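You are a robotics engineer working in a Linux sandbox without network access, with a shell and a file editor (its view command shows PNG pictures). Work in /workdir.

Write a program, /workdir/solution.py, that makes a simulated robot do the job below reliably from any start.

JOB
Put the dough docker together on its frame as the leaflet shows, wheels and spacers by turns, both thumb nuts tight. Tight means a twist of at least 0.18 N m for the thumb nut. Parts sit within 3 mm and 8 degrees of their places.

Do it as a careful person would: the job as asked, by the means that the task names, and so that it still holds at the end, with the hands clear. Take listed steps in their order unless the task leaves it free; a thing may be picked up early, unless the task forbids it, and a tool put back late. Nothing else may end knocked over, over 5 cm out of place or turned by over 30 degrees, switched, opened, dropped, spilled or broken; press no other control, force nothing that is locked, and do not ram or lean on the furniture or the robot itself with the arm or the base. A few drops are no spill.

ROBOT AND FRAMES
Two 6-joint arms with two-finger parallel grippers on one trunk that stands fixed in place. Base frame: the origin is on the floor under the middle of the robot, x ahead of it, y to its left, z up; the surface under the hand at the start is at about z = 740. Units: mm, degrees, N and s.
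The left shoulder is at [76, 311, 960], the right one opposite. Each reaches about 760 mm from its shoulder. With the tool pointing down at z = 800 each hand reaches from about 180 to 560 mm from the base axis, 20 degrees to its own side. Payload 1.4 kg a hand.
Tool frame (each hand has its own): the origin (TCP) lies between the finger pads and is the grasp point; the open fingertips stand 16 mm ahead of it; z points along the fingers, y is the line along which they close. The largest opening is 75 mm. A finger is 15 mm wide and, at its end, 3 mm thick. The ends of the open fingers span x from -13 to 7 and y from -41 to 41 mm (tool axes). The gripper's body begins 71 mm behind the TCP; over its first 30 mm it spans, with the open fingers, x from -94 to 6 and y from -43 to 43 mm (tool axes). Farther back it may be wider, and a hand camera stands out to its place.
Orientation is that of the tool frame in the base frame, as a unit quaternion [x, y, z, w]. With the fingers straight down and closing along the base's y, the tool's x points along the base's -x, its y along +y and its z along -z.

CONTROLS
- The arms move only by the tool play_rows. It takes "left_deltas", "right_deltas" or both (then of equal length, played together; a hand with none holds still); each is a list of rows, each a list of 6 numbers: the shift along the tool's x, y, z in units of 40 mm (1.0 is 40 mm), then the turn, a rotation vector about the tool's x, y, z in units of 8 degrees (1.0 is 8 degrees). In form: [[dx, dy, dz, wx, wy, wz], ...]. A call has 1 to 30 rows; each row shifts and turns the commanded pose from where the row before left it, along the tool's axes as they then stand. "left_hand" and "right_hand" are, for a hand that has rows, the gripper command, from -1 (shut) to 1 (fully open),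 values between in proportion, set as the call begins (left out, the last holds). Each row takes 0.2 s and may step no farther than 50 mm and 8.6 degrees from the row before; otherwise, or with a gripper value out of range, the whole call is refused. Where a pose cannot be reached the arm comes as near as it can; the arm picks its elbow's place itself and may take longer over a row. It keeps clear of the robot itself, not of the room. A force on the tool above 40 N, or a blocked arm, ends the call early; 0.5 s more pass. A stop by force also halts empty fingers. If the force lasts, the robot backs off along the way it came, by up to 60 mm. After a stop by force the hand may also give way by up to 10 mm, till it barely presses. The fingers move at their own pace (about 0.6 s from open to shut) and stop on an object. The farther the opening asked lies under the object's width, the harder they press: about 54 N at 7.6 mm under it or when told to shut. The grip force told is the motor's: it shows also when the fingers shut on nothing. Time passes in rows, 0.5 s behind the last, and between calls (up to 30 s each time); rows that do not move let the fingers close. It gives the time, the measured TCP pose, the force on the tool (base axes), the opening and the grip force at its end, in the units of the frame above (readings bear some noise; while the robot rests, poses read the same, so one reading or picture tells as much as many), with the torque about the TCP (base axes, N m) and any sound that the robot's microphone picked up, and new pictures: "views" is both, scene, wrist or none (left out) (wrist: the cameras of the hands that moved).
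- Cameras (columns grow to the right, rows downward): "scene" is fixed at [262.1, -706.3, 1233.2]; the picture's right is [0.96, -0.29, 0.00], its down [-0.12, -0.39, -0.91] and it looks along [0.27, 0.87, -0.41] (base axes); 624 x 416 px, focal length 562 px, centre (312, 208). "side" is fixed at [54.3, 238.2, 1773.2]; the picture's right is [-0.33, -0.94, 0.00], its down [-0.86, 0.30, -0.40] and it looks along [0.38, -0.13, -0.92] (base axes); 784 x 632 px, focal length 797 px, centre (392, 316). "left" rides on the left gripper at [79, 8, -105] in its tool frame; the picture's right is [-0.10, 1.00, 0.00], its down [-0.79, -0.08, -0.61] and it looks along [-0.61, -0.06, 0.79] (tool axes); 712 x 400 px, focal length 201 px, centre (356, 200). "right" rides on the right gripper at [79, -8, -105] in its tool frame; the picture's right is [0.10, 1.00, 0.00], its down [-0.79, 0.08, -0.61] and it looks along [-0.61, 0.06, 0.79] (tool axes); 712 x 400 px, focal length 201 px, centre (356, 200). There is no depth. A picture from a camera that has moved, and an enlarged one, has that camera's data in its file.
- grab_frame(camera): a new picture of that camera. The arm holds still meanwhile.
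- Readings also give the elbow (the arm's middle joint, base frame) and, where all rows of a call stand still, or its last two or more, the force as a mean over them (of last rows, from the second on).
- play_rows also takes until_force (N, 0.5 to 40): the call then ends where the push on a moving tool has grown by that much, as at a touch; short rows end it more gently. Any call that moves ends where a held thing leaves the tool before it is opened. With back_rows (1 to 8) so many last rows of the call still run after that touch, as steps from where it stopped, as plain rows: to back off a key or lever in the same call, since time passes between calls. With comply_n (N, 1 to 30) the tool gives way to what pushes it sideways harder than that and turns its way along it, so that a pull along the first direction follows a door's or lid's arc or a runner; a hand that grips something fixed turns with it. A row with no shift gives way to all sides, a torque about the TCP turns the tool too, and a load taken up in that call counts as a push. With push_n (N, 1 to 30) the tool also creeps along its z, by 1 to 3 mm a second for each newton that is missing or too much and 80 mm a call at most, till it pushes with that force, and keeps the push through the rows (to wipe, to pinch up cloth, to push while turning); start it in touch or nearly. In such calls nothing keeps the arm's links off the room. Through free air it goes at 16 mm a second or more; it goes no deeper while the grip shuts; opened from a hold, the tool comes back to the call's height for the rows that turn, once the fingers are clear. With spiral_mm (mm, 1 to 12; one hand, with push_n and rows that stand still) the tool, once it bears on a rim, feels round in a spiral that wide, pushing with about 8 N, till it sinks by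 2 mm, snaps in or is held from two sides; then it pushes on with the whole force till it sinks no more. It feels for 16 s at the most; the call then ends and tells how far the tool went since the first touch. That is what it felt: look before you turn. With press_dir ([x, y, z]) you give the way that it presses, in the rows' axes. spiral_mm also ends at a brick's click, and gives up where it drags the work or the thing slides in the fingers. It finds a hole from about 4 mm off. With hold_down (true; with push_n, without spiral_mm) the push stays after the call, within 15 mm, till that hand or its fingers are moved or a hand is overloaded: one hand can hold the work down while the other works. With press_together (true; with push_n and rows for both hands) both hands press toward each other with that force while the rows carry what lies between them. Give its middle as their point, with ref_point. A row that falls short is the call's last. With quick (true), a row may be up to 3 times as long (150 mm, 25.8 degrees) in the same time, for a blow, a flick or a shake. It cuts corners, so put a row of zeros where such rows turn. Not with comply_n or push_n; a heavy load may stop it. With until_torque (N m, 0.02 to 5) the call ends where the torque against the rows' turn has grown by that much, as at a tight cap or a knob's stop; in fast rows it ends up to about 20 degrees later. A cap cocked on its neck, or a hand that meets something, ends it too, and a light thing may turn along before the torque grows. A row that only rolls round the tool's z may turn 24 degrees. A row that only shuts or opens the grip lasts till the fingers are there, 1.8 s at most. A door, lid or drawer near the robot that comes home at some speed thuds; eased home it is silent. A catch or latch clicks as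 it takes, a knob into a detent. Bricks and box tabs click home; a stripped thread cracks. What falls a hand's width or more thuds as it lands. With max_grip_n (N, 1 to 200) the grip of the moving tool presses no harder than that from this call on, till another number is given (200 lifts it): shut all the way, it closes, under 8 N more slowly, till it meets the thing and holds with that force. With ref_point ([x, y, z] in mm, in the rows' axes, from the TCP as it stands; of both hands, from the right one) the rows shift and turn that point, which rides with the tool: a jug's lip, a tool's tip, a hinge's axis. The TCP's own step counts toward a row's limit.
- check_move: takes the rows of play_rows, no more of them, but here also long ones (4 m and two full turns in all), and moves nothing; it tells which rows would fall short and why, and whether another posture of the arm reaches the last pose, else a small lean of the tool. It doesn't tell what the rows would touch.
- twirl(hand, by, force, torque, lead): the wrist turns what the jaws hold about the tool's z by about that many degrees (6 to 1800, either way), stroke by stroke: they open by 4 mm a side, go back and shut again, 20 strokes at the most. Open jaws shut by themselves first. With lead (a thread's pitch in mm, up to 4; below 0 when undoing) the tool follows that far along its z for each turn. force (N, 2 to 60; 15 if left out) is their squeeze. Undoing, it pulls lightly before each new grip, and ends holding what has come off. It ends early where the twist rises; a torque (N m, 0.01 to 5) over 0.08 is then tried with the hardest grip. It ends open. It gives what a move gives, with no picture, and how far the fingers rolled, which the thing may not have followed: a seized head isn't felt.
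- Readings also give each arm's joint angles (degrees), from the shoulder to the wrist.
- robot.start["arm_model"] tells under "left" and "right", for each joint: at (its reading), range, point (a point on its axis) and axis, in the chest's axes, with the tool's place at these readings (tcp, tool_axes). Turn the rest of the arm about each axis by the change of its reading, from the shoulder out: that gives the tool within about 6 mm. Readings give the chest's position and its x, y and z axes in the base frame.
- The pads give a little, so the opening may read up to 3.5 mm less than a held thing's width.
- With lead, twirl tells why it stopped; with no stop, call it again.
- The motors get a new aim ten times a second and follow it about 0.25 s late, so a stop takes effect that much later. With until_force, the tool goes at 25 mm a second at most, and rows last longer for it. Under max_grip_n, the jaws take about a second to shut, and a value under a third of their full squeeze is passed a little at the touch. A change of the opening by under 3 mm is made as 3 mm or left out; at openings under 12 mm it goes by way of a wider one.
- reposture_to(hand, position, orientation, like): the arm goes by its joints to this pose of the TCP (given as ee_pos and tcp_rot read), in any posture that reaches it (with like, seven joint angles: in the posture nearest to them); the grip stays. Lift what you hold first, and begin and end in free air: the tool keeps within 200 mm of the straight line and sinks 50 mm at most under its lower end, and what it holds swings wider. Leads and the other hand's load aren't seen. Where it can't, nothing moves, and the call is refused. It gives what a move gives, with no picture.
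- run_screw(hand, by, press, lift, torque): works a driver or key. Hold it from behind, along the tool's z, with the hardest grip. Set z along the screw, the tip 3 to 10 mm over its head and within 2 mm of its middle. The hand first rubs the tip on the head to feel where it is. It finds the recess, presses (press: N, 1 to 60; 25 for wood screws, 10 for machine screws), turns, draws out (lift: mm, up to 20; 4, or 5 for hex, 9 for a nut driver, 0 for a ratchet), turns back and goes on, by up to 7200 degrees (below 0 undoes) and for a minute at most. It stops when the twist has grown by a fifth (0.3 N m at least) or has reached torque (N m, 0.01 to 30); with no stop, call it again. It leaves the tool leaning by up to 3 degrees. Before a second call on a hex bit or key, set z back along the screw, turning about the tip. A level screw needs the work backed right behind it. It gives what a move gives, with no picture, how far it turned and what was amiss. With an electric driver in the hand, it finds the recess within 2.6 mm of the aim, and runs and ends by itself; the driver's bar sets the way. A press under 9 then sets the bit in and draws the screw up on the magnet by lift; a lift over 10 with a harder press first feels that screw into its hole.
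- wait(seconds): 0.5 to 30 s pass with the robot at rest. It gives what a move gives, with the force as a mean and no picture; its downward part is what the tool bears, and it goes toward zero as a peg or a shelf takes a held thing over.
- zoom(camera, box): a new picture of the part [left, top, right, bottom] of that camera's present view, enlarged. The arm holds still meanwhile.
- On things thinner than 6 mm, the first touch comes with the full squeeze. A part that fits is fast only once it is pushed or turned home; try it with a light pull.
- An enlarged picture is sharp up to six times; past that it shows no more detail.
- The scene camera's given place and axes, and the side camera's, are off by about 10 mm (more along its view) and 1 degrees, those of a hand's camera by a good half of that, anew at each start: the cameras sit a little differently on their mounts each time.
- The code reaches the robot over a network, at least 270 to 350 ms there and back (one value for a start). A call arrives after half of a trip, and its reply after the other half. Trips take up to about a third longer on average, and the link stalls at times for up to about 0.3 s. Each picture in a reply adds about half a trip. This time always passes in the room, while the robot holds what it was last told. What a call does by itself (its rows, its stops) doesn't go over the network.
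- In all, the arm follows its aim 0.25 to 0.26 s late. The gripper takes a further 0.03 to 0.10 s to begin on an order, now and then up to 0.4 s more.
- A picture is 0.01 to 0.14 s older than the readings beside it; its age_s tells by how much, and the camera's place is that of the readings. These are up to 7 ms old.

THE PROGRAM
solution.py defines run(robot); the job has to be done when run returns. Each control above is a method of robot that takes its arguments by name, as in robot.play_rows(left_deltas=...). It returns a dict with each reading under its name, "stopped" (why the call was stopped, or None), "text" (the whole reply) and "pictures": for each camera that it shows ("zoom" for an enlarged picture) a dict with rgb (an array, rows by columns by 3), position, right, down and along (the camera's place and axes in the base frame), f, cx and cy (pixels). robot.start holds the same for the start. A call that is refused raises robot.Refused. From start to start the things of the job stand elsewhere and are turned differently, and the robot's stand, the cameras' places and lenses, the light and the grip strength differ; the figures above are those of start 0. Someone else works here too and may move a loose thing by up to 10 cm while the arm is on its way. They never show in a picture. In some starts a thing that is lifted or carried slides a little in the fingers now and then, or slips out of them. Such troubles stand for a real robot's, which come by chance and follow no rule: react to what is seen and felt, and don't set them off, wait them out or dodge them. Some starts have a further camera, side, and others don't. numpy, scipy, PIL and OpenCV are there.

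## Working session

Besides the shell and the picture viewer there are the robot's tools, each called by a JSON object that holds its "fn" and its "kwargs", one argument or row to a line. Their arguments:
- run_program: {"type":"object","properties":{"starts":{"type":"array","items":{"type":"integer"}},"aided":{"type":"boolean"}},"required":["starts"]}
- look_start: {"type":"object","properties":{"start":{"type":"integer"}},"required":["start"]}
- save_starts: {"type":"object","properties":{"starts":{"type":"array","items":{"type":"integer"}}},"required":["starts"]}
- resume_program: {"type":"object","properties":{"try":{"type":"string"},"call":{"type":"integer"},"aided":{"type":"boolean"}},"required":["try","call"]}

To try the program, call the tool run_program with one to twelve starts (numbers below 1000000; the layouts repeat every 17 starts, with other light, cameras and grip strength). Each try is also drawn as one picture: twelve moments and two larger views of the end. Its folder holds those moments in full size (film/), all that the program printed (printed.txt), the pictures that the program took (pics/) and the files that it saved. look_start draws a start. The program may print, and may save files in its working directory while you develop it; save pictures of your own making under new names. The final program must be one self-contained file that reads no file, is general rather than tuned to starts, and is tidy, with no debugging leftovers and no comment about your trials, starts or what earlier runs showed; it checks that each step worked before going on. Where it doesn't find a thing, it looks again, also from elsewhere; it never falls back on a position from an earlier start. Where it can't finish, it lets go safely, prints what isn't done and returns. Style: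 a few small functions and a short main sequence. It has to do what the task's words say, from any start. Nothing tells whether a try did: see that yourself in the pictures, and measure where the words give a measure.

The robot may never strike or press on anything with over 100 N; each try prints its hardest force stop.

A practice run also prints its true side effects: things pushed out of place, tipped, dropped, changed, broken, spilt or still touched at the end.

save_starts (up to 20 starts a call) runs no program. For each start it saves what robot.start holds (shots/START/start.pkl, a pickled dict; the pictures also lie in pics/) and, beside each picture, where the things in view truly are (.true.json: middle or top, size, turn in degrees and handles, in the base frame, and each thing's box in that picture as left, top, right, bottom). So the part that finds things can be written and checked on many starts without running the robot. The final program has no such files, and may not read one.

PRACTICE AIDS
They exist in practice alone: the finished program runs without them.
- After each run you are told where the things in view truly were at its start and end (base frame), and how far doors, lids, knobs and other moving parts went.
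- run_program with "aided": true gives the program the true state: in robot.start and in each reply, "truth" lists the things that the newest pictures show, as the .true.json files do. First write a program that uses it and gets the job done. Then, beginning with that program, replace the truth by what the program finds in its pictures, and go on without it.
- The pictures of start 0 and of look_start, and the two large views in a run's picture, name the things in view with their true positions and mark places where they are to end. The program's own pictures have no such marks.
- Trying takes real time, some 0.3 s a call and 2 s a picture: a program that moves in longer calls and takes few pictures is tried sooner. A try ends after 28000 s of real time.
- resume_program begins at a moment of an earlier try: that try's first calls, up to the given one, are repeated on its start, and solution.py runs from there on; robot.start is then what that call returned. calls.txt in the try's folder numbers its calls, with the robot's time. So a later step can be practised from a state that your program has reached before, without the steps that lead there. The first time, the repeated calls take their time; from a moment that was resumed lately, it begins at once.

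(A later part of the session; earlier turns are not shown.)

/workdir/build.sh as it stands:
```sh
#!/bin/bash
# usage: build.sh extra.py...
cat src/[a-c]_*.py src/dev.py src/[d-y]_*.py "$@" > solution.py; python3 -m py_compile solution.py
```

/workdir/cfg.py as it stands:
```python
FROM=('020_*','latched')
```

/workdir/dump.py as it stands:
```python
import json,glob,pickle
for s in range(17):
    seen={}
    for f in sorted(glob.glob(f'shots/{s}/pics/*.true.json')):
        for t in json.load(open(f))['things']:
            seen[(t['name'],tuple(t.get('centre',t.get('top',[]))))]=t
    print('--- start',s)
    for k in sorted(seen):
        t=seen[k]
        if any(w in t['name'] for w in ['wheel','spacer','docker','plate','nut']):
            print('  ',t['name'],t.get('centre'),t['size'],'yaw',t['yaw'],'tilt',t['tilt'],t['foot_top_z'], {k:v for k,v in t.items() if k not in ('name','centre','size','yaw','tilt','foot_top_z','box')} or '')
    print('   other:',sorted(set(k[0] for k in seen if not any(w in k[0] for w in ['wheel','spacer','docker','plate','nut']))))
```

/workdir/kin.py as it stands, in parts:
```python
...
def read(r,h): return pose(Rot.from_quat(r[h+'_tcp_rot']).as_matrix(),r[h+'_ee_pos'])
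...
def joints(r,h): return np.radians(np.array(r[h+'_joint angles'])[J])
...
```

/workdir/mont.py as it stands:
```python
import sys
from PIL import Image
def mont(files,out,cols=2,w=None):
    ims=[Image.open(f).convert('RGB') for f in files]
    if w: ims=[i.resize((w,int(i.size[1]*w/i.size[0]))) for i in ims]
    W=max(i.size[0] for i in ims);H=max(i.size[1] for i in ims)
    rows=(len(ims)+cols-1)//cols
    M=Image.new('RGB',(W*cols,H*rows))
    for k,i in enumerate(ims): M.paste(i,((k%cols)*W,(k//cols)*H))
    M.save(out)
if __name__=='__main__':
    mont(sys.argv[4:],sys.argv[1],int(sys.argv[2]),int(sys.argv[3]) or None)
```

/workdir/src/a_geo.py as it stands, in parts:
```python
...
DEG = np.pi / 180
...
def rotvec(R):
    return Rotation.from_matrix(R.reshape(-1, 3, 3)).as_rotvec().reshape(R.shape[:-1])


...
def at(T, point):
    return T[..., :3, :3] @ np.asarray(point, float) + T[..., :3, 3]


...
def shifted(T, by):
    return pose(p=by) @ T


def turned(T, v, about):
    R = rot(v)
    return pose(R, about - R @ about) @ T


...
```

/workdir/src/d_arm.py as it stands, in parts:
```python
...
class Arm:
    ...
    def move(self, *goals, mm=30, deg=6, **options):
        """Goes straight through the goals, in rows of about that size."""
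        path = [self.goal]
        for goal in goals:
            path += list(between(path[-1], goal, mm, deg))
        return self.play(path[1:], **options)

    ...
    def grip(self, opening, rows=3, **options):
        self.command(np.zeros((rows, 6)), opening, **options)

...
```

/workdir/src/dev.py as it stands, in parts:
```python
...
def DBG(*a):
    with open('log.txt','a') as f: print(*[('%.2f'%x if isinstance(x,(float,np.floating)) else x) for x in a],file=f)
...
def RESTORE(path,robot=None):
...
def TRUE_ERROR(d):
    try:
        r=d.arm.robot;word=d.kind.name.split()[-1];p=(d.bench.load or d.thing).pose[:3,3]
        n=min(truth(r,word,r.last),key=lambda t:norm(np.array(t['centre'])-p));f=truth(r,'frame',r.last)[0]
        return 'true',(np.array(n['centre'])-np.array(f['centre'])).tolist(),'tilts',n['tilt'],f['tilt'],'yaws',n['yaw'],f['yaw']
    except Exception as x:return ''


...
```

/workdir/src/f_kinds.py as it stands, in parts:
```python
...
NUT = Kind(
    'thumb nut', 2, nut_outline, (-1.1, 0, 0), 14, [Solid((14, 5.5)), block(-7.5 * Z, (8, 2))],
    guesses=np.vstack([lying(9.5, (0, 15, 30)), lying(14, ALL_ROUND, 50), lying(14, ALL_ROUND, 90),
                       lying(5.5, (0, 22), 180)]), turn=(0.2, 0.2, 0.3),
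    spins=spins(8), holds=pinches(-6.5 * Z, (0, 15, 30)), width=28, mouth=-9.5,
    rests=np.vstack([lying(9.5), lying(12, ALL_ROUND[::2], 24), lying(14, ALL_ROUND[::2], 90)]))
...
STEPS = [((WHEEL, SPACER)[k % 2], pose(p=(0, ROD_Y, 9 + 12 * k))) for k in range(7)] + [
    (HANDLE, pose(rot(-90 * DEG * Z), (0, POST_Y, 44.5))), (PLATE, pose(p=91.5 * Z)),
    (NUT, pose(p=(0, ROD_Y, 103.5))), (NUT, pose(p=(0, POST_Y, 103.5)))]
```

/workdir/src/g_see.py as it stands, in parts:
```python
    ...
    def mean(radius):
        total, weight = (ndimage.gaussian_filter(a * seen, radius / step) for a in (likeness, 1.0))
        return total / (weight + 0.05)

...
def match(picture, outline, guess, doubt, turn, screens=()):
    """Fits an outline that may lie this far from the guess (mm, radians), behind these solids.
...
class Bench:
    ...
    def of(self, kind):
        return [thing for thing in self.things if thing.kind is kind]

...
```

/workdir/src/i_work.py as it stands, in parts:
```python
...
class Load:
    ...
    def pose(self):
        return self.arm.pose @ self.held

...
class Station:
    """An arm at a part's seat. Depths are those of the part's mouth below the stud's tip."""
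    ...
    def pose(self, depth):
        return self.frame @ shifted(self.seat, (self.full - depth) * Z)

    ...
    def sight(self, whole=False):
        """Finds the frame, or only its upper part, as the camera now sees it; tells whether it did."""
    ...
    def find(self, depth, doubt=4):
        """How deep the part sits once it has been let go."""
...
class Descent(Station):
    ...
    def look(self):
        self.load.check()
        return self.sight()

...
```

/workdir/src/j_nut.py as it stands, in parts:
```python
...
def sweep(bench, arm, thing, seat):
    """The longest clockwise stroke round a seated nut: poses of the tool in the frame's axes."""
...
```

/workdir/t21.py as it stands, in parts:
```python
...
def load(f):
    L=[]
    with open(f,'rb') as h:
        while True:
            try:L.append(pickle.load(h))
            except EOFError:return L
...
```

{"fn": "resume_program", "kwargs": {
  "try": "020_start6",
  "call": 472,
  "aided": true
}}

```text
start 6: the program ran to its end; ended at 972 s after 100 calls; force stops 0; side effects: none; picture: runs/021_start6/film.png
truly, at the start (base frame, mm): spiked wheel middle [404.0, -139.0, 746.0], turned 17.0 degrees; spacer ring middle [569.0, -7.0, 746.0], turned -107.0 degrees; spiked wheel middle [636.0, -130.0, 746.0], turned -119.0 degrees; spacer ring middle [679.0, -55.0, 746.0], turned 174.0 degrees; spiked wheel middle [323.0, -268.0, 746.0], turned -116.0 degrees; spacer ring middle [416.0, -68.0, 746.0], turned -25.0 degrees; spiked wheel middle [522.0, -273.0, 746.0], turned 124.0 degrees; docker handle middle [510.0, 246.0, 761.0], turned 64.0 degrees; side plate middle [464.0, 263.0, 761.0], turned -90.0 degrees; thumb nut middle [432.0, 68.0, 747.0], turned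 65.0 degrees; thumb nut middle [492.0, 168.0, 757.0], turned -96.0 degrees; dough docker frame middle [507.0, -60.0, 810.0], turned -90.0 degrees; mozzarella slice middle [460.0, -398.0, 754.0], turned -30.0 degrees; black olive middle [526.0, -398.0, 757.0], turned 7.0 degrees; mozzarella slice middle [457.0, -462.0, 754.0], turned 30.0 degrees; parts board middle [513.0, 213.0, 762.0], turned -90.0 degrees
truly, at the end (base frame, mm): spiked wheel middle [508.0, -33.0, 768.0], turned 18.0 degrees; spacer ring middle [507.0, -34.0, 804.0], turned -52.0 degrees; spiked wheel middle [507.0, -33.0, 815.0], turned -132.0 degrees; spacer ring middle [507.0, -33.0, 827.0], turned 161.0 degrees; spiked wheel middle [507.0, -34.0, 839.0], turned -48.0 degrees; spacer ring middle [507.0, -34.0, 780.0], turned -1.0 degrees; spiked wheel middle [507.0, -34.0, 792.0], turned 143.0 degrees; docker handle middle [506.0, -141.0, 803.0], turned -91.0 degrees; side plate middle [507.0, -60.0, 850.0], turned -91.0 degrees; thumb nut middle [507.0, -34.0, 859.0], turned 156.0 degrees; thumb nut middle [492.0, 168.0, 757.0], turned -96.0 degrees; dough docker frame middle [507.0, -60.0, 810.0], turned -91.0 degrees; parts board middle [513.0, 213.0, 762.0], turned -90.0 degrees; leaflet middle [817.0, 60.0, 873.0], turned -89.0 degrees; black olive middle [526.0, -398.0, 757.0], turned 7.0 degrees; mozzarella slice middle [460.0, -398.0, 754.0], turned -30.0 degrees
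time: 969.0
left_ee_pos: [293.5, 347.6, 995.8]
left_tcp_rot: [-0.072, 0.991, 0.022, 0.109]
left_ft_force: [-0.3, -0.5, -0.2]
left_wrist_torque: [0.0, -0.02, -0.01]
left_grip_width: 34.9
left_grasp_force: 0.0
left_joint angles: [-10.4, -9.5, 0.0, 108.9, 67.8, 91.1, -2.2]
left_elbow: [37.0, 296.0, 1220.1]
right_ee_pos: [515.6, -32.9, 876.8]
right_tcp_rot: [-0.017, 0.941, 0.005, 0.337]
right_ft_force: [-0.1, 0.4, 0.6]
right_wrist_torque: [0.02, 0.01, -0.01]
right_grip_width: 0.0
right_grasp_force: 38.3
right_joint angles: [34.6, 38.2, 0.0, 82.5, 24.7, 110.1, 26.2]
right_elbow: [211.1, -195.9, 1167.1]
right joints allow a turn about the tool's z of: [90.0, -150.0]
chest position: [0.1, 0.1, 960.1]
chest axes: [[1.0, 0.0, 0.0], [0.0, 1.0, 0.0], [0.0, 0.0, 1.0]]
stopped in row 19 (right hand): the held thing left the tool; the commanded pose is now the measured one
```

```bash
cd /workdir; grep -v "  sight\|  measure" runs/021_start6/log.txt | cut -c1-170; grep "  sight\|  measure" runs/021_start6/log.txt | cut -c1-200 | tail -8; ls runs/021_start6 | tail -8
```

```text
/workdir/runs/020_start6/cp_latched.pkl 2.23
  found [-0.98 -0.25  9.  ] 0.08
  sweep left 17
  sweep right 17
  sweep right 17
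  found [-0.45 -0.68  8.79] 0.40
  stroke 0 depth 4.71 phase -15.54
   turned True 26.60 [-0.2  -1.84  2.49] [-0.08 -0.01  0.07] [-4.5 -3.2 -0.3] [68.84  0.23 87.16]
   turned True 27.00 [-0.67 -0.75 -0.74] [0.   0.1  0.13] [3.6 3.3 1. ] [68.24  0.34 88.24]
   turned True 27.00 [-0.06 -1.63  1.63] [-0.08 -0.02  0.07] [-3.9 -3.2 -0.8] [68.77  0.64 87.67]
   turned True 27.00 [-0.19 -1.73  3.04] [-0.05  0.    0.08] [-4.5 -4.4 -0.2] [69.21  0.43 87.27]
  found [0.91 0.33 6.55] 0.29
  stroke 4 depth 6.95 phase -10.47
   turned True 26.60 [-2.01  1.05 -0.61] [0.12 0.   0.08] [-4.4 -5.3  0.2] [68.62  0.39 87.82]
   turned True 26.30 [-0.71  0.27  1.89] [-0.04  0.03  0.06] [-3.5 -4.1 -0.1] [69.    0.28 87.48]
   turned True 25.90 [ 0.42 -1.44  0.4 ] [-0.06 -0.05  0.05] [-5.3 -5.2 -0.1] [69.03  0.1  87.82]
   turned True 25.90 [-0.48  0.88  1.66] [ 0.12 -0.04  0.04] [-2.8 -4.5 -0.5] [69.07  0.31 88.11]
  found [0.92 0.23 5.11] 0.23
  stroke 8 depth 8.39 phase -7.50
   turned True 26.30 [-0.55 -0.03  1.71] [-0.04  0.    0.08] [-4.8 -3.8  0.7] [68.99  0.3  87.34]
   turned True 26.30 [ 1.27 -1.62  2.31] [-0.15  0.01  0.08] [1.5 0.9 0.9] [69.11  0.32 87.15]
   turned True 26.60 [ 0.47 -0.22  2.47] [-0.11 -0.05  0.07] [-3.3 -4.1  0. ] [68.6   0.59 87.45]
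   turned True 26.60 [ 0.16 -0.42  2.76] [-0.09 -0.01  0.08] [-4.7 -3.8 -0.3] [68.95  0.54 87.27]
  found [0.83 0.19 3.64] 0.31
  stroke 12 depth 9.86 phase -0.36
   turned True 27.00 [-1.    0.75 -0.64] [-0.07 -0.02  0.09] [-4.5 -4.6 -0.2] [68.72  0.49 87.88]
   turned True 27.00 [-0.03 -0.45  2.18] [-0.11  0.01  0.03] [-1.1 -1.7  0.4] [68.91  0.11 87.17]
   turned True 27.00 [-0.14 -0.15  1.77] [-0.11 -0.01  0.07] [-3.3 -2.4 -0.4] [68.71  0.15 87.26]
   turned True 26.60 [ 0.9  -2.05  1.75] [-0.1  -0.08  0.07] [-4.3 -4.   0.4] [69.03  0.23 87.4 ]
  found [0.99 0.17 2.16] 0.31
  stroke 16 depth 11.34 phase 4.55
   turned True 26.30 [ 0.1  -1.4   1.45] [-0.05  0.    0.08] [-5.8 -4.8 -0.9] [69.15  0.44 87.8 ]
   turned True 25.90 [-1.76  0.47  1.36] [-0.04  0.06  0.06] [-2.5 -3.  -0.5] [68.87  0.12 87.73]
  found [0.86 0.27 1.23] 0.23
  stroke 18 depth 12.27 phase 5.76
CHECKPOINT s18 call 531 time 868.10
   turned True 25.90 [-0.65  0.49  2.  ] [-0.01 -0.07  0.08] [-4.9 -5.4  0. ] [68.98  0.26 87.56]
  found [0.95 0.31 0.77] 0.17
  stroke 19 depth 12.73 phase -16.05
CHECKPOINT s19 call 536 time 879.50
   turned True 25.90 [-0.2  -0.45  1.81] [-0.1   0.04  0.02] [-3.2 -2.   0.5] [68.68  0.14 87.49]
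  found [0.66 0.64 0.37] 0.14
  stroke 20 depth 13.13 phase 8.63
CHECKPOINT s20 call 540 time 891.30
   turned True 26.30 [ 1.2  -1.77  2.68] [-0.18  0.04  0.08] [2.6 3.1 1.7] [69.06  0.35 87.31]
  found [ 0.82  0.45 -0.09] 0.13
  stroke 21 depth 13.59 phase -11.66
CHECKPOINT s21 call 545 time 902.50
   turned True 26.60 [ 0.99 -1.16  2.74] [-0.19  0.04  0.04] [3.9 3.  0.9] [68.84  0.42 87.29]
  found [ 0.83  0.36 -0.5 ] 0.11
  stroke 22 depth 14.00 phase 12.64
CHECKPOINT s22 call 550 time 914.40
   turned True 26.60 [-0.42  0.21  1.13] [-0.06 -0.05  0.07] [-4.3 -3.1 -0.6] [68.8   0.58 87.59]
  found [ 0.83  0.56 -0.95] 0.11
  stroke 23 depth 14.45 phase -8.16
CHECKPOINT s23 call 555 time 926.20
   turned True 27.00 [-0.1   0.    1.77] [-0.13 -0.03  0.09] [2.1 3.1 2. ] [69.09  0.4  87.42]
  found [ 0.81  0.51 -1.3 ] 0.12
  stroke 24 depth 14.80 phase 15.35
CHECKPOINT s24 call 560 time 938.40
   turned True 27.00 [-0.63  0.74  1.44] [-0.06 -0.04  0.11] [-4.1 -4.6  0.1] [68.97  0.25 87.28]
  found [ 0.84  0.55 -1.7 ] 0.14
  stroke 25 depth 15.20 phase -5.73
CHECKPOINT s25 call 564 time 950.10
   turned True 25.90 [ 2.31 -0.97  1.88] [ 0.06 -0.04  0.31] [-0.9 -2.3 -0.1] [68.9  -0.14 86.95]
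  found [ 0.84  0.44 -1.52] 0.11
  stroke 26 depth 15.02 phase 21.60
CHECKPOINT s26 call 568 time 961.90
  STOPPED play_rows stopped in row 19 (right hand): the held thing left the tool; the commanded pose is now the measured one
   turned False 0.00 [0. 0. 0.] [ 0.02  0.01 -0.01] [-0.1  0.4  0.6] [54.01 -2.81 67.41]
CHECKPOINT stop call 569 time 969.00
  found [ 0.52 -0.01 -1.71] 0.28
  sight 0.74 [ 2.19 -1.37  2.27] [ 0.4  -0.06 -0.39] miss [0.75 0.53 0.48] ('true', [1.0, 26.0, 49.0], 'tilts', 0, 0, 'yaws', -76.0, -91.0)
  measure thumb nut 0.95 [0.8  0.52 0.04] [-0.02  0.   23.51]
  sight 0.70 [ 2.43 -1.65  2.26] [ 0.41 -0.05 -0.4 ] miss [1.25 0.01 0.19] ('true', [1.0, 26.0, 49.0], 'tilts', 0, 0, 'yaws', 173.0, -91.0)
  measure thumb nut 0.94 [ 0.83  0.57 -0.  ] [ 0.01  0.03 23.91]
  sight 0.75 [ 2.2  -1.17  1.95] [ 0.4  -0.04 -0.37] miss [0.16 0.76 0.63] ('true', [1.0, 26.0, 49.0], 'tilts', 0, 0, 'yaws', 155.0, -91.0)
  measure thumb nut 0.94 [0.83 0.45 0.57] [-0.02 -0.03 27.34]
  sight 0.74 [ 0.72 -1.35  1.96] [ 0.08 -0.03 -0.21] miss [0.98 0.3  2.08] ('true', [0.0, 26.0, 49.0], 'tilts', 0, 0, 'yaws', 156.0, -91.0)
  measure thumb nut 0.94 [ 0.52  0.   -0.19] [-0.01 -0.39  0.41]
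v026_tips.jpg
v027_m_thumb.jpg
v028_tips.jpg
v029_m_thumb.jpg
v030_tips.jpg
v031_m_thumb.jpg
v032_tips.jpg
v033_m_thumb.jpg
```

```bash
cd /workdir; cat > cp.py <<'E'
def find_cp(robot):
    import glob
    def d(f):
        a=pickle.load(open(f,'rb'))['arms'];return sum(norm(a[s]['read_pose'][:3,3]-robot.start[s+'_ee_pos']) for s in a)
    f=min(glob.glob('/workdir/runs/%s/cp_%s.pkl'%FROM),key=d);DBG(f,d(f))
    return RESTORE(f,robot)
E
cat > exp14.py <<'E'
def run(robot):
    bench=find_cp(robot);arm=bench.busy;seat=STEPS[9][1]
    nut=min(bench.of(NUT),key=lambda t:norm(t.place-at(bench.nest,seat[:3,3])));nut.loose=False
    st=Station(bench,arm,nut,seat);st.sight(True);depth=st.find(15)
    tools=sweep(bench,arm,nut,seat)
    def path(depth): return st.frame @ shifted(tools, (st.full - depth) * Z)
    def tq(): return np.array(arm.reply[arm.side + '_wrist_torque']), np.array(arm.reply[arm.side + '_ft_force'])
    P=path(depth+1.5);axis=st.pose(depth)[:3,3]
    arm.move(P[0]);arm.grip(0,6,max_grip_n=60);start=arm.pose
    DBG('gripped',arm.opening,arm.reply[arm.side+'_grasp_force'],*tq(),arm.miss)
    for k in range(1,22):
        try:arm.move(turned(P[0],-3*k*DEG*Z,axis),deg=1.5,free=False)
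        except Trouble as t:DBG(t);break
        t=tq();arm.look()
        DBG(3*k,np.degrees(rotvec(arm.pose[:3,:3]@start[:3,:3].T)),arm.opening,*t,arm.miss,TRUE_ERROR(st)[1:])
    arm.grip(NUT.opening+2);st.find(depth)
E
echo "FROM=('021_*','s25')" > cfg.py; ./build.sh cfg.py cp.py exp14.py
```

```text
(no output)
```

{"fn": "resume_program", "kwargs": {
  "try": "021_start6",
  "call": 564,
  "aided": true
}}

```text
start 6: the program ran to its end; ended at 1002 s after 59 calls; force stops 0; side effects: none; picture: runs/022_start6/film.png
truly, at the start (base frame, mm): spiked wheel middle [404.0, -139.0, 746.0], turned 17.0 degrees; spacer ring middle [569.0, -7.0, 746.0], turned -107.0 degrees; spiked wheel middle [636.0, -130.0, 746.0], turned -119.0 degrees; spacer ring middle [679.0, -55.0, 746.0], turned 174.0 degrees; spiked wheel middle [323.0, -268.0, 746.0], turned -116.0 degrees; spacer ring middle [416.0, -68.0, 746.0], turned -25.0 degrees; spiked wheel middle [522.0, -273.0, 746.0], turned 124.0 degrees; docker handle middle [510.0, 246.0, 761.0], turned 64.0 degrees; side plate middle [464.0, 263.0, 761.0], turned -90.0 degrees; thumb nut middle [432.0, 68.0, 747.0], turned 65.0 degrees; thumb nut middle [492.0, 168.0, 757.0], turned -96.0 degrees; dough docker frame middle [507.0, -60.0, 810.0], turned -90.0 degrees; mozzarella slice middle [460.0, -398.0, 754.0], turned -30.0 degrees; black olive middle [526.0, -398.0, 757.0], turned 7.0 degrees; mozzarella slice middle [457.0, -462.0, 754.0], turned 30.0 degrees; parts board middle [513.0, 213.0, 762.0], turned -90.0 degrees
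truly, at the end (base frame, mm): spiked wheel middle [508.0, -33.0, 768.0], turned 17.0 degrees; spacer ring middle [507.0, -34.0, 804.0], turned -53.0 degrees; spiked wheel middle [507.0, -34.0, 815.0], turned -133.0 degrees; spacer ring middle [507.0, -34.0, 827.0], turned 161.0 degrees; spiked wheel middle [507.0, -34.0, 839.0], turned -49.0 degrees; spacer ring middle [507.0, -34.0, 780.0], turned -1.0 degrees; spiked wheel middle [507.0, -34.0, 792.0], turned 143.0 degrees; docker handle middle [506.0, -141.0, 803.0], turned -91.0 degrees; side plate middle [507.0, -60.0, 850.0], turned -90.0 degrees; thumb nut middle [507.0, -34.0, 859.0], turned 156.0 degrees; thumb nut middle [492.0, 168.0, 757.0], turned -96.0 degrees; dough docker frame middle [507.0, -60.0, 810.0], turned -91.0 degrees; parts board middle [513.0, 213.0, 762.0], turned -90.0 degrees; leaflet middle [817.0, 60.0, 873.0], turned -89.0 degrees; black olive middle [526.0, -398.0, 757.0], turned 7.0 degrees; mozzarella slice middle [460.0, -398.0, 754.0], turned -30.0 degrees
```

```bash
cd /workdir; cat runs/022_start6/log.txt | cut -c1-200
```

```text
/workdir/runs/021_start6/cp_s25.pkl 2.16
  sight 0.86 [ 3.04 -1.44  2.23] [ 0.29  0.   -1.18] miss [1.16 0.11 0.28] ('true', [1.0, 26.0, 49.0], 'tilts', 0, 0, 'yaws', 173.0, -91.0)
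  sight 0.88 [ 3.08 -1.43  2.22] [ 0.32  0.01 -1.25] miss [1.16 0.11 0.28] ('true', [1.0, 26.0, 49.0], 'tilts', 0, 0, 'yaws', 173.0, -91.0)
  measure thumb nut 0.95 [ 0.02  0.44 -0.07] [-0.02  0.07  0.89]
  found [ 0.02  0.44 -1.57] 0.21
  sweep right 17
gripped 26.60 49.90 [-0.05 -0.02 -0.06] [0.8 1.1 0.7] [ 0.38  0.39 -1.6 ]
3 [ 0.16  0.03 -2.51] 26.60 [-0.04 -0.12  0.05] [-4.  -0.8 -0.7] [ 0.12  1.72 -1.01] ([1.0, 26.0, 49.0], 'tilts', 0, 0, 'yaws', 170.0, -91.0)
6 [ 0.3   0.08 -5.72] 26.60 [ 0.09 -0.13  0.08] [-5.5 -1.5 -1.3] [-0.44  1.88 -0.88] ([1.0, 26.0, 49.0], 'tilts', 0, 0, 'yaws', 167.0, -91.0)
9 [ 0.26  0.01 -8.85] 26.60 [-0.04  0.01  0.06] [ 6.2  1.  -1.4] [-0.27  1.57 -0.91] ([1.0, 26.0, 49.0], 'tilts', 0, 0, 'yaws', 164.0, -91.0)
12 [  0.25   0.04 -11.53] 26.60 [-0.03 -0.06  0.04] [ 2.3  0.8 -0.8] [-0.15  1.46 -1.  ] ([1.0, 26.0, 49.0], 'tilts', 0, 0, 'yaws', 161.0, -91.0)
15 [  0.24   0.09 -14.47] 26.60 [ 0.   -0.03  0.08] [-0.2  0.2 -0.5] [-0.15  1.24 -1.29] ([1.0, 25.0, 49.0], 'tilts', 0, 0, 'yaws', 158.0, -91.0)
18 [  0.2   -0.25 -16.72] 26.60 [-0.18 -0.01  0.29] [ 6.3  2.9 -1.3] [-0.91  1.24 -1.23] ([1.0, 26.0, 49.0], 'tilts', 0, 0, 'yaws', 156.0, -91.0)
21 [  0.16  -0.38 -18.76] 26.60 [ 0.1  -0.05  0.51] [-3.  -2.2 -1.5] [-0.76  1.9  -1.4 ] ([0.0, 26.0, 49.0], 'tilts', 0, 0, 'yaws', 156.0, -91.0)
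24 [ -0.02  -0.34 -21.63] 26.60 [-0.03  0.    0.39] [ 2.1  0.2 -0.4] [-0.34  2.21 -1.36] ([1.0, 26.0, 49.0], 'tilts', 0, 0, 'yaws', 156.0, -91.0)
27 [  0.13  -0.38 -24.98] 26.60 [-0.06 -0.02  0.37] [ 1.3  0.7 -0.3] [ 0.22  2.05 -1.38] ([0.0, 26.0, 49.0], 'tilts', 0, 0, 'yaws', 156.0, -91.0)
30 [  0.47  -0.49 -28.37] 26.30 [-0.04 -0.01  0.27] [ 2.2  0.  -0.6] [ 0.54  2.13 -1.33] ([0.0, 26.0, 49.0], 'tilts', 0, 0, 'yaws', 156.0, -91.0)
33 [  0.39  -0.52 -31.55] 25.90 [-0.02  0.    0.23] [ 5.6  1.9 -2.3] [ 1.05  2.73 -1.52] ([0.0, 26.0, 49.0], 'tilts', 0, 0, 'yaws', 156.0, -91.0)
36 [  0.31  -0.8  -33.74] 25.90 [-0.03  0.    0.47] [ 5.8  2.3 -1.6] [ 0.86  2.81 -1.36] ([0.0, 26.0, 49.0], 'tilts', 0, 0, 'yaws', 156.0, -91.0)
39 [  0.19  -0.98 -35.97] 25.60 [-0.04  0.02  0.49] [ 2.6  0.3 -1.1] [ 0.86  2.98 -1.51] ([0.0, 26.0, 49.0], 'tilts', 1, 1, 'yaws', 156.0, -91.0)
42 [  0.25  -1.19 -37.85] 25.60 [ 0.14 -0.07  0.85] [ 0.4 -1.5 -1.1] [ 0.57  3.01 -1.56] ([0.0, 26.0, 49.0], 'tilts', 1, 1, 'yaws', 156.0, -91.0)
45 [  0.22  -1.19 -39.96] 25.90 [0.   0.   0.87] [ 2.7 -1.1  0.2] [ 0.16  3.3  -1.21] ([0.0, 26.0, 49.0], 'tilts', 1, 1, 'yaws', 156.0, -91.0)
48 [ -0.05  -1.21 -43.81] 26.30 [-0.06 -0.02  0.7 ] [ 5.9  1.9 -0.9] [ 0.8   2.95 -1.26] ([-1.0, 26.0, 48.0], 'tilts', 1, 1, 'yaws', 156.0, -91.0)
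51 [ -0.04  -0.9  -46.95] 26.60 [-0.12  0.    0.69] [2.2 0.4 0.7] [ 1.03  2.72 -1.2 ] ([-1.0, 26.0, 48.0], 'tilts', 1, 1, 'yaws', 156.0, -91.0)
54 [ -0.08  -0.71 -50.45] 26.60 [-0.07 -0.02  0.61] [ 0.9  0.2 -1.8] [ 1.15  2.68 -1.17] ([-1.0, 26.0, 48.0], 'tilts', 1, 1, 'yaws', 156.0, -91.0)
57 [ -0.22  -0.77 -53.89] 26.60 [ 0.01 -0.06  0.49] [-2.1 -2.8 -0.6] [ 0.82  2.38 -1.21] ([0.0, 26.0, 49.0], 'tilts', 1, 1, 'yaws', 156.0, -91.0)
60 [ -0.26  -0.63 -57.37] 26.60 [-0.03 -0.03  0.54] [-0.9 -2.3 -1.8] [ 0.91  1.54 -1.34] ([0.0, 26.0, 49.0], 'tilts', 1, 1, 'yaws', 156.0, -91.0)
63 [ -0.19  -0.34 -60.79] 26.60 [ 0.04 -0.02  0.47] [-4.9 -3.8  0.4] [ 0.68  1.25 -1.42] ([0.0, 26.0, 49.0], 'tilts', 1, 1, 'yaws', 156.0, -91.0)
  sight 0.79 [ 1.6  -0.93  1.61] [ 0.06  0.04 -1.14] miss [ 0.2   0.82 -1.14] ('true', [0.0, 26.0, 49.0], 'tilts', 0, 0, 'yaws', 156.0, -91.0)
  measure thumb nut 0.93 [ 0.36  0.07 -0.01] [ 0.13 -0.2  28.32]
  found [ 0.36  0.07 -1.58] 0.13
```

```bash
cd /workdir
grep -h -B1 "  found" runs/01[3-9]_*/log.txt runs/020*/log.txt | grep -v "^--" | paste - - | sed 's/\[[^]]*\] \[[^]]*\]//' | awk '{$1=""};1' | sort | cut -c1-80 | column -c 200 | head -50
```

```text
bash: column: command not found
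```

```bash
cd /workdir; python3 mont.py a.png 2 712 "runs/020_start6/v018_m_side .jpg" runs/020_start6/v017_tips.jpg "runs/020_start6/v015_m_side .jpg" runs/022_start6/v005_m_thumb.jpg; head -32 runs/020_start6/log.txt | cut -c1-190
```

```text
/workdir/runs/019_start6/cp_step7.pkl 1.22
plan si@494,235 l c3.8 t43 h74 t 0
  identify side plate [494.66 235.58] 0.70 None
TROUBLE a side plate is no longer where it was
view left (-25, 250, 1040, 22) ['side plate']
  identify side plate [465.   258.92] 0.99 [455.22 269.56 761.33]
plan si@454,269 l c2.6 t38 h-86 t 560.50
  identify side plate [454.45 269.51] 0.99 [452.49 272.13 762.05]
  neighbour board 0.91 [-1.57  1.58 -0.93]
  approach [-1.95  2.63 -0.28] 1.48 cost 0.95
  measure side plate 0.97 [-0.29  1.4   0.38] [-0.3   0.13 -0.05]
  at hold [0.04 0.66 0.7 ]
  width 24.80
  measure side plate 0.94 [-0.18 -1.64 -0.36] [ 0.19 -0.06 -0.07]
  descent cost 0.98 gap 1 heading -88.71
  measure side plate 0.96 [-0.48  0.36 -0.19] [ 0.07 -0.23 -0.04]
  sight 0.81 [ 1.21 -0.99  1.53] [-0.49  0.27 -0.27] error [-2.68  0.8  12.64] miss [-1.32  0.2  -1.63] ('true', [-2.0, -1.0, 71.0], 'tilts', 1, 0)
  sight 0.77 [ 1.08 -1.28  1.3 ] [-0.5   0.09 -0.35] error [-2.52  1.09 12.89] miss [-1.32  0.2  -1.63] ('true', [-2.0, -1.0, 71.0], 'tilts', 1, 0)
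  measure side plate 0.90 [-0.96 -0.78 -0.71] [0.13 0.13 0.12]
  sight 0.86 [2.01 0.64 1.55] [-0.51 -0.01 -0.45] error [-2.13 -1.89 -0.39] miss [-1.14  1.46 -3.56] ('true', [-2.0, -2.0, 59.0], 'tilts', 0, 0)
  measure side plate 0.89 [-0.75  1.63 -0.53] [-0.16 -0.31  0.06]
  sight 0.89 [1.98 0.82 1.06] [-0.55 -0.18 -0.49] error [-0.56  2.05  2.93] miss [-0.72  1.19 -1.88] ('true', [0.0, 1.0, 62.0], 'tilts', 0, 0)
  measure side plate 0.90 [-0.33  0.72 -0.71] [-0.08 -0.1  -0.11]
  sight 0.86 [ 1.37 -0.39  1.4 ] [-0.58 -0.16 -0.67] error [0.26 1.41 3.85] miss [-0.36  0.34  0.26] ('true', [1.0, 0.0, 63.0], 'tilts', 1, 0)
  measure side plate 0.91 [-0.89  0.19 -1.06] [ 0.13  0.1  -0.23]
  sight 0.82 [ 0.97 -0.56  1.68] [-0.58 -0.14 -0.74] error [0.03 0.39 0.35] miss [-0.37  0.7  -3.18] ('true', [0.0, 0.0, 60.0], 'tilts', 0, 0)
  peck [-0.29 -0.5  -4.63]
  lower 13 0 [ -0.04   0.99 -13.17] [ -0.28   0.76 -17.67] [1.5, -1.0, 0.4]
  down 17.50 [  0.88   0.66 -17.82] [5.3, -1.3, 1.2]
  sight 0.67 [ 0.76 -0.61  0.7 ] [-0.37 -0.11 -0.87] error [  0.5   -0.13 -15.99] miss [ 0.2  -0.07  0.49] ('true', [0.0, 0.0, 40.0], 'tilts', 3, 0)
  measure side plate 0.67 [ 0.3  -2.67  0.78] [ 0.53 -0.21 -0.38]
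  found [ 0.28 -2.68  0.76] 0.59
```

View /workdir/a.png

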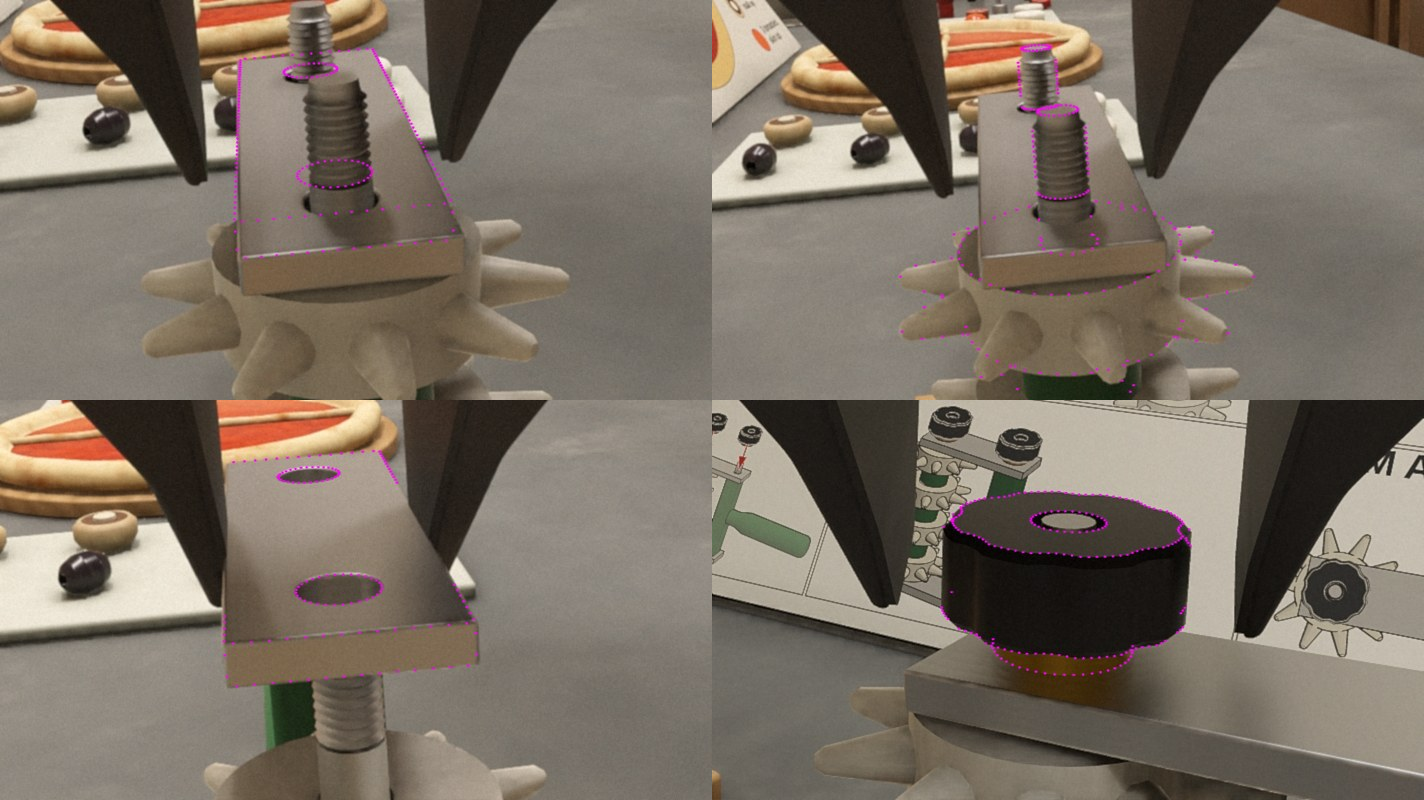

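```bash
cd /workdir; python3 - <<'E'
import glob,re,collections,numpy as np
D=collections.defaultdict(list)
for f in sorted(glob.glob('runs/01[3-9]_*/log.txt')):
    L=open(f).read().split('\n')
    for i,l in enumerate(L):
        if l.startswith('  found'):
            m=re.match(r'  measure (\w+) (?:\w+ )?([\d.]+) ',L[i-1])
            D[m[1]].append([float(m[2])]+[float(x) for x in re.findall(r'-?\d+\.\d*',l)])
for k,v in D.items():
    v=np.array(v);print(k,len(v),'min',v.min(0).round(2),'max',v.max(0).round(2),'mean',v.mean(0).round(2))
E
grep -h "TROUBLE" runs/01[39]_*/log.txt | sort | uniq -c; grep -n "TROUBLE\|plan\|SOUND\|STOPPED" runs/019_start14/log.txt | tail -14 | cut -c1-200
```

```text
      3 TROUBLE a handle is no longer where it was
      1 TROUBLE a spacer is no longer where it was
      2 TROUBLE a wheel is no longer where it was
      4 TROUBLE no handle was found where a hand can take it
      7 TROUBLE the fingers missed the handle
      4 TROUBLE the fingers missed the side plate
      1 TROUBLE the handle is not in the fingers
      6 TROUBLE the handle is not where it should be
      4 TROUBLE the right arm was stopped: out of reach
126:plan wh@615,-103 r c1.0 t37 h2 t 277.00
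158:plan sp@417,25 r c1.6 t38 h-42 t 344.00
182:plan wh@419,-266 r c0.9 t37 h-58 t 387.00
201:plan ha@445,64 r c5.4 t34 h-49 ->340,38 y-90 T89 t 423.80
208:TROUBLE the right arm was stopped: out of reach
209:plan ha@444,64 r c5.2 t34 h-49 ->340,38 y-90 T89 t 456.10
216:TROUBLE the right arm was stopped: out of reach
217:plan ha@444,66 r c5.2 t35 h-49 ->340,38 y-90 T89 t 484.90
224:TROUBLE the right arm was stopped: out of reach
225:plan ha@444,66 r c5.2 t34 h-49 ->340,38 y-90 T89 t 513.30
232:TROUBLE the right arm was stopped: out of reach
233:plan ha@439,69 r c5.3 t34 h-49 ->340,38 y-90 T89 t 543.50
241:plan ha@339,38 l c1.4 t16 h-41 t 575.10
266:plan si@509,304 l c1.7 t38 h88 t 629.60
```

```bash
cd /workdir; cat t18.py; python3 dump.py 2>/dev/null | head -40 | cut -c1-330
```

```text
from t10 import *
import sys
def describe_old(b,p):
    if not np.isfinite(p.cost):return '%s@%d,%d INF'%(p.thing.kind.name[:2],*p.thing.place[:2])
    G=p.thing.pose@p.spin@p.hold;z=G[:3,2];x=-G[:3,0]
    return '%s@%d,%d %s c%.1f t%d h%d%s'%(p.thing.kind.name[:2],*p.thing.place[:2],p.arm.side[0],p.cost,np.degrees(np.arcsin(-G[2,0])),np.degrees(wrap(bearing(np.cross(G[:3,1],Z))-p.arm.azimuth(G[:3,3]))),'' if p.rest is None else ' ->%d,%d y%d T%d'%(*p.rest[:2,3],np.degrees(bearing(p.rest[:3,0])),np.degrees(np.arccos(p.rest[2,2]))))
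if __name__=='__main__':
  for f in sorted(glob.glob(f'runs/{sys.argv[1]}/cp_survey.pkl')):
    b=RESTORE(f);out=[];t0=time.time()
    for kind,seat in STEPS:
        loose=[t for t in b.of(kind) if t.loose]
        if not loose:out.append('missing');continue
        for k in range(3):
            p=min((plan(b,t,seat) for t in loose),key=lambda p:p.cost);out.append(describe(b,p))
            if p.rest is None:break
            p.thing.pose=p.rest if not .7<p.rest[2,2]<.99 else pose(p=[*p.rest[:2,3],740-kind.mouth])
        p.thing.pose=b.nest@seat;p.thing.loose=False
    print(f.split('/')[1],' | '.join(out),'%.0fs'%(time.time()-t0),flush=True)
--- start 0
   docker handle [624.0, 320.0, 761.0] [128.0, 23.0, 89.0] yaw 126.0 tilt 87 [747.0, 775.0] 
   dough docker frame [507.0, 40.0, 810.0] [78.0, 26.0, 112.0] yaw -90.0 tilt 0 [754.0, 866.0] 
   side plate [487.0, 370.0, 761.0] [78.0, 26.0, 5.0] yaw -90.0 tilt 0 [759.0, 764.0] 
   spacer ring [390.0, 78.0, 746.0] [19.0, 18.0, 12.0] yaw 87.0 tilt 0 [740.0, 752.0] 
   spacer ring [390.0, 405.0, 746.0] [19.0, 18.0, 12.0] yaw -1.0 tilt 0 [740.0, 752.0] 
   spacer ring [580.0, 465.0, 746.0] [19.0, 18.0, 12.0] yaw -176.0 tilt 0 [740.0, 752.0] 
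   spiked wheel [292.0, -45.0, 746.0] [55.0, 53.0, 12.0] yaw -132.0 tilt 0 [740.0, 752.0] 
   spiked wheel [419.0, -145.0, 746.0] [55.0, 53.0, 12.0] yaw -114.0 tilt 0 [740.0, 752.0] 
   spiked wheel [590.0, -178.0, 746.0] [55.0, 53.0, 12.0] yaw 177.0 tilt 0 [740.0, 752.0] 
   spiked wheel [594.0, -71.0, 746.0] [55.0, 53.0, 12.0] yaw 95.0 tilt 0 [740.0, 752.0] 
   thumb nut [340.0, 148.0, 747.0] [28.0, 27.0, 15.0] yaw -34.0 tilt 0 [740.0, 755.0] 
   thumb nut [501.0, 156.0, 753.0] [28.0, 27.0, 15.0] yaw 176.0 tilt 90 [734.0, 772.0] 
   other: ['black olive', 'mozzarella slice', 'mushroom cap']
--- start 1
   docker handle [526.0, 334.0, 763.0] [128.0, 23.0, 89.0] yaw -111.0 tilt 90 [738.0, 788.0] 
   dough docker frame [507.0, -60.0, 810.0] [78.0, 26.0, 112.0] yaw -90.0 tilt 0 [754.0, 866.0] 
   side plate [391.0, 314.0, 761.0] [78.0, 26.0, 5.0] yaw -102.0 tilt 0 [759.0, 764.0] 
   spacer ring [304.0, -47.0, 746.0] [19.0, 18.0, 12.0] yaw 149.0 tilt 0 [740.0, 752.0] 
   spacer ring [433.0, -5.0, 746.0] [19.0, 18.0, 12.0] yaw 70.0 tilt 0 [740.0, 752.0] 
   spacer ring [624.0, 259.0, 746.0] [19.0, 18.0, 12.0] yaw 94.0 tilt 0 [740.0, 752.0] 
   spiked wheel [381.0, -155.0, 746.0] [55.0, 53.0, 12.0] yaw 104.0 tilt 0 [740.0, 752.0] 
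   spiked wheel [477.0, -257.0, 746.0] [55.0, 53.0, 12.0] yaw 18.0 tilt 0 [740.0, 752.0] 
   spiked wheel [563.0, -255.0, 746.0] [55.0, 53.0, 12.0] yaw 71.0 tilt 0 [740.0, 752.0] 
   spiked wheel [629.0, -4.0, 746.0] [55.0, 53.0, 12.0] yaw 73.0 tilt 0 [740.0, 752.0] 
   thumb nut [320.0, 237.0, 752.0] [28.0, 27.0, 15.0] yaw -128.0 tilt 45 [733.0, 771.0] 
   thumb nut [434.0, 254.0, 757.0] [28.0, 27.0, 15.0] yaw 144.0 tilt 0 [750.0, 765.0] 
   other: ['black olive', 'mozzarella slice', 'parts board']
--- start 2
   docker handle [382.0, 111.0, 751.0] [128.0, 23.0, 89.0] yaw 93.0 tilt 87 [738.0, 765.0] 
   dough docker frame [507.0, -60.0, 810.0] [78.0, 26.0, 112.0] yaw -90.0 tilt 0 [754.0, 866.0] 
   side plate [511.0, 289.0, 761.0] [78.0, 26.0, 5.0] yaw -95.0 tilt 0 [759.0, 764.0] 
   spacer ring [400.0, -190.0, 746.0] [19.0, 18.0, 12.0] yaw -151.0 tilt 0 [740.0, 752.0] 
   spacer ring [513.0, -270.0, 746.0] [19.0, 18.0, 12.0] yaw -109.0 tilt 0 [740.0, 752.0] 
   spacer ring [604.0, 17.0, 746.0] [19.0, 18.0, 12.0] yaw 113.0 tilt 0 [740.0, 752.0] 
   spiked wheel [378.0, -121.0, 746.0] [55.0, 53.0, 12.0] yaw 34.0 tilt 0 [740.0, 752.0] 
   spiked wheel [432.0, -298.0, 746.0] [55.0, 53.0, 12.0] yaw -140.0 tilt 0 [740.0, 752.0] 
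   spiked wheel [597.0, -309.0, 746.0] [55.0, 53.0, 12.0] yaw -87.0 tilt 0 [740.0, 752.0] 
   spiked wheel [636.0, -166.0, 746.0] [55.0, 53.0, 12.0] yaw 154.0 tilt 0 [740.0, 752.0] 
   thumb nut [348.0, 297.0, 747.0] [28.0, 27.0, 15.0] yaw -174.0 tilt 0 [740.0, 755.0] 
```

```bash
cd /workdir; grep -h -B2 "SEATED" runs/01[39]_*/log.txt | grep -v "^--" | head -12 | cut -c1-200; python3 - <<'E'
import glob,re,collections,numpy as np
D=collections.defaultdict(list)
for f in sorted(glob.glob('runs/01[3-9]_*/log.txt')):
    L=open(f).read().split('\n')
    for i,l in enumerate(L):
        if l.startswith('SEATED'):
            j=max(k for k in range(i) if L[k].startswith('  measure'))
            m=re.match(r'  measure (\w+) (?:[a-z]+ )?([\d.]+) (.*)',L[j])
            D[m[1]].append([float(m[2])]+[float(x) for x in re.findall(r'-?\d+\.\d*',m[3])])
for k,v in D.items():
    v=np.array(v);print(k,len(v),'min',v.min(0).round(2),'max',v.max(0).round(2),'mean',v.mean(0).round(2))
E
sed -n 201,209p runs/019_start14/log.txt | cut -c1-200; python3 - <<'E'
import pickle,numpy as np
np.set_printoptions(precision=1,suppress=True,linewidth=200)
f=open('/workdir/runs/019_start14/joints.pkl','rb');R=[]
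while True:
    try:R.append(pickle.load(f))
    except EOFError:break
print([ (r['n'],r['who'][1]) for r in R if 311<r['n']<345])
E
```

```text
  lower 79.50 0 [ -1.03  -1.06 -80.38] [-0.1, 1.2, 1.7]
  measure wheel 0.88 [-3.08 -0.59 -0.31] [-0.13  0.06  1.66]
SEATED wheel [-3.08 -0.59 -0.31] t 153.50
  lower 91.50 0 [ -0.22   0.29 -91.87] [0.1, -0.1, 0.3]
  measure spacer 0.95 [-0.81  0.06 -0.13] [-0.21 -0.15 -0.  ]
SEATED spacer [-0.81  0.06 -0.13] t 201.80
  lower 79.50 0 [ -0.49   0.43 -77.46] [-0.7, 0.7, 0.7]
  measure wheel 0.80 [ 0.36  1.32 -0.56] [-0.18  0.08  0.99]
SEATED wheel [ 0.36  1.32 -0.56] t 248.70
  lower 67.50 0 [  1.65  -0.95 -64.94] [0.0, -0.9, 0.8]
  measure spacer 0.95 [ 2.21 -0.47  0.08] [-0.25  0.12 -0.  ]
SEATED spacer [ 2.21 -0.47  0.08] t 296.50
wheel 32 min [ 0.66 -3.08 -1.15 -0.91 -0.28 -0.35 -1.4 ] max [0.91 2.11 1.32 0.42 0.14 0.19 4.78] mean [ 0.83 -0.26  0.07 -0.19 -0.04  0.01  0.3 ]
spacer 24 min [ 0.91 -2.1  -1.02 -1.17 -0.36 -0.41 -0.  ] max [ 0.99  2.21  0.83  0.29  0.5   0.12 -0.  ] mean [ 0.95 -0.01  0.04 -0.41  0.   -0.11  0.  ]
handle 5 min [ 0.96 -1.52 -0.7   0.5  -0.26 -1.04 -0.4 ] max [ 0.97 -0.13  1.55  1.68  0.51 -0.14  0.67] mean [ 0.96 -0.92  0.51  0.88  0.08 -0.68  0.04]
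side 4 min [ 0.62 -4.57 -3.08 -1.42 -0.01 -0.13 -0.84] max [0.68 1.04 2.6  3.39 1.67 0.46 0.29] mean [ 0.64 -1.09 -0.53  0.96  0.8   0.11 -0.07]
plan ha@445,64 r c5.4 t34 h-49 ->340,38 y-90 T89 t 423.80
  identify handle [445.41  64.59] 0.87 [446.1   64.8  753.22]
  approach [0.69 0.21 1.54] 0.39 cost 0.55
  measure handle 0.77 [-0.34 -0.25  0.22] [ 0.14  0.   -0.04]
  at hold [ 0.26 -0.13 -0.21]
  width 17.70
  measure handle 0.91 [-0.62 -0.35 -0.7 ] [-0.02 -0.15  0.2 ]
TROUBLE the right arm was stopped: out of reach
plan ha@444,64 r c5.2 t34 h-49 ->340,38 y-90 T89 t 456.10
[(312, 'travel'), (314, 'take'), (315, 'take'), (317, 'take'), (318, 'settle'), (320, 'take'), (323, 'travel'), (325, 'recover'), (326, 'travel'), (328, 'take'), (329, 'take'), (331, 'take'), (333, 'take'), (336, 'travel'), (338, 'recover'), (339, 'travel'), (341, 'take'), (342, 'take'), (344, 'take')]
```

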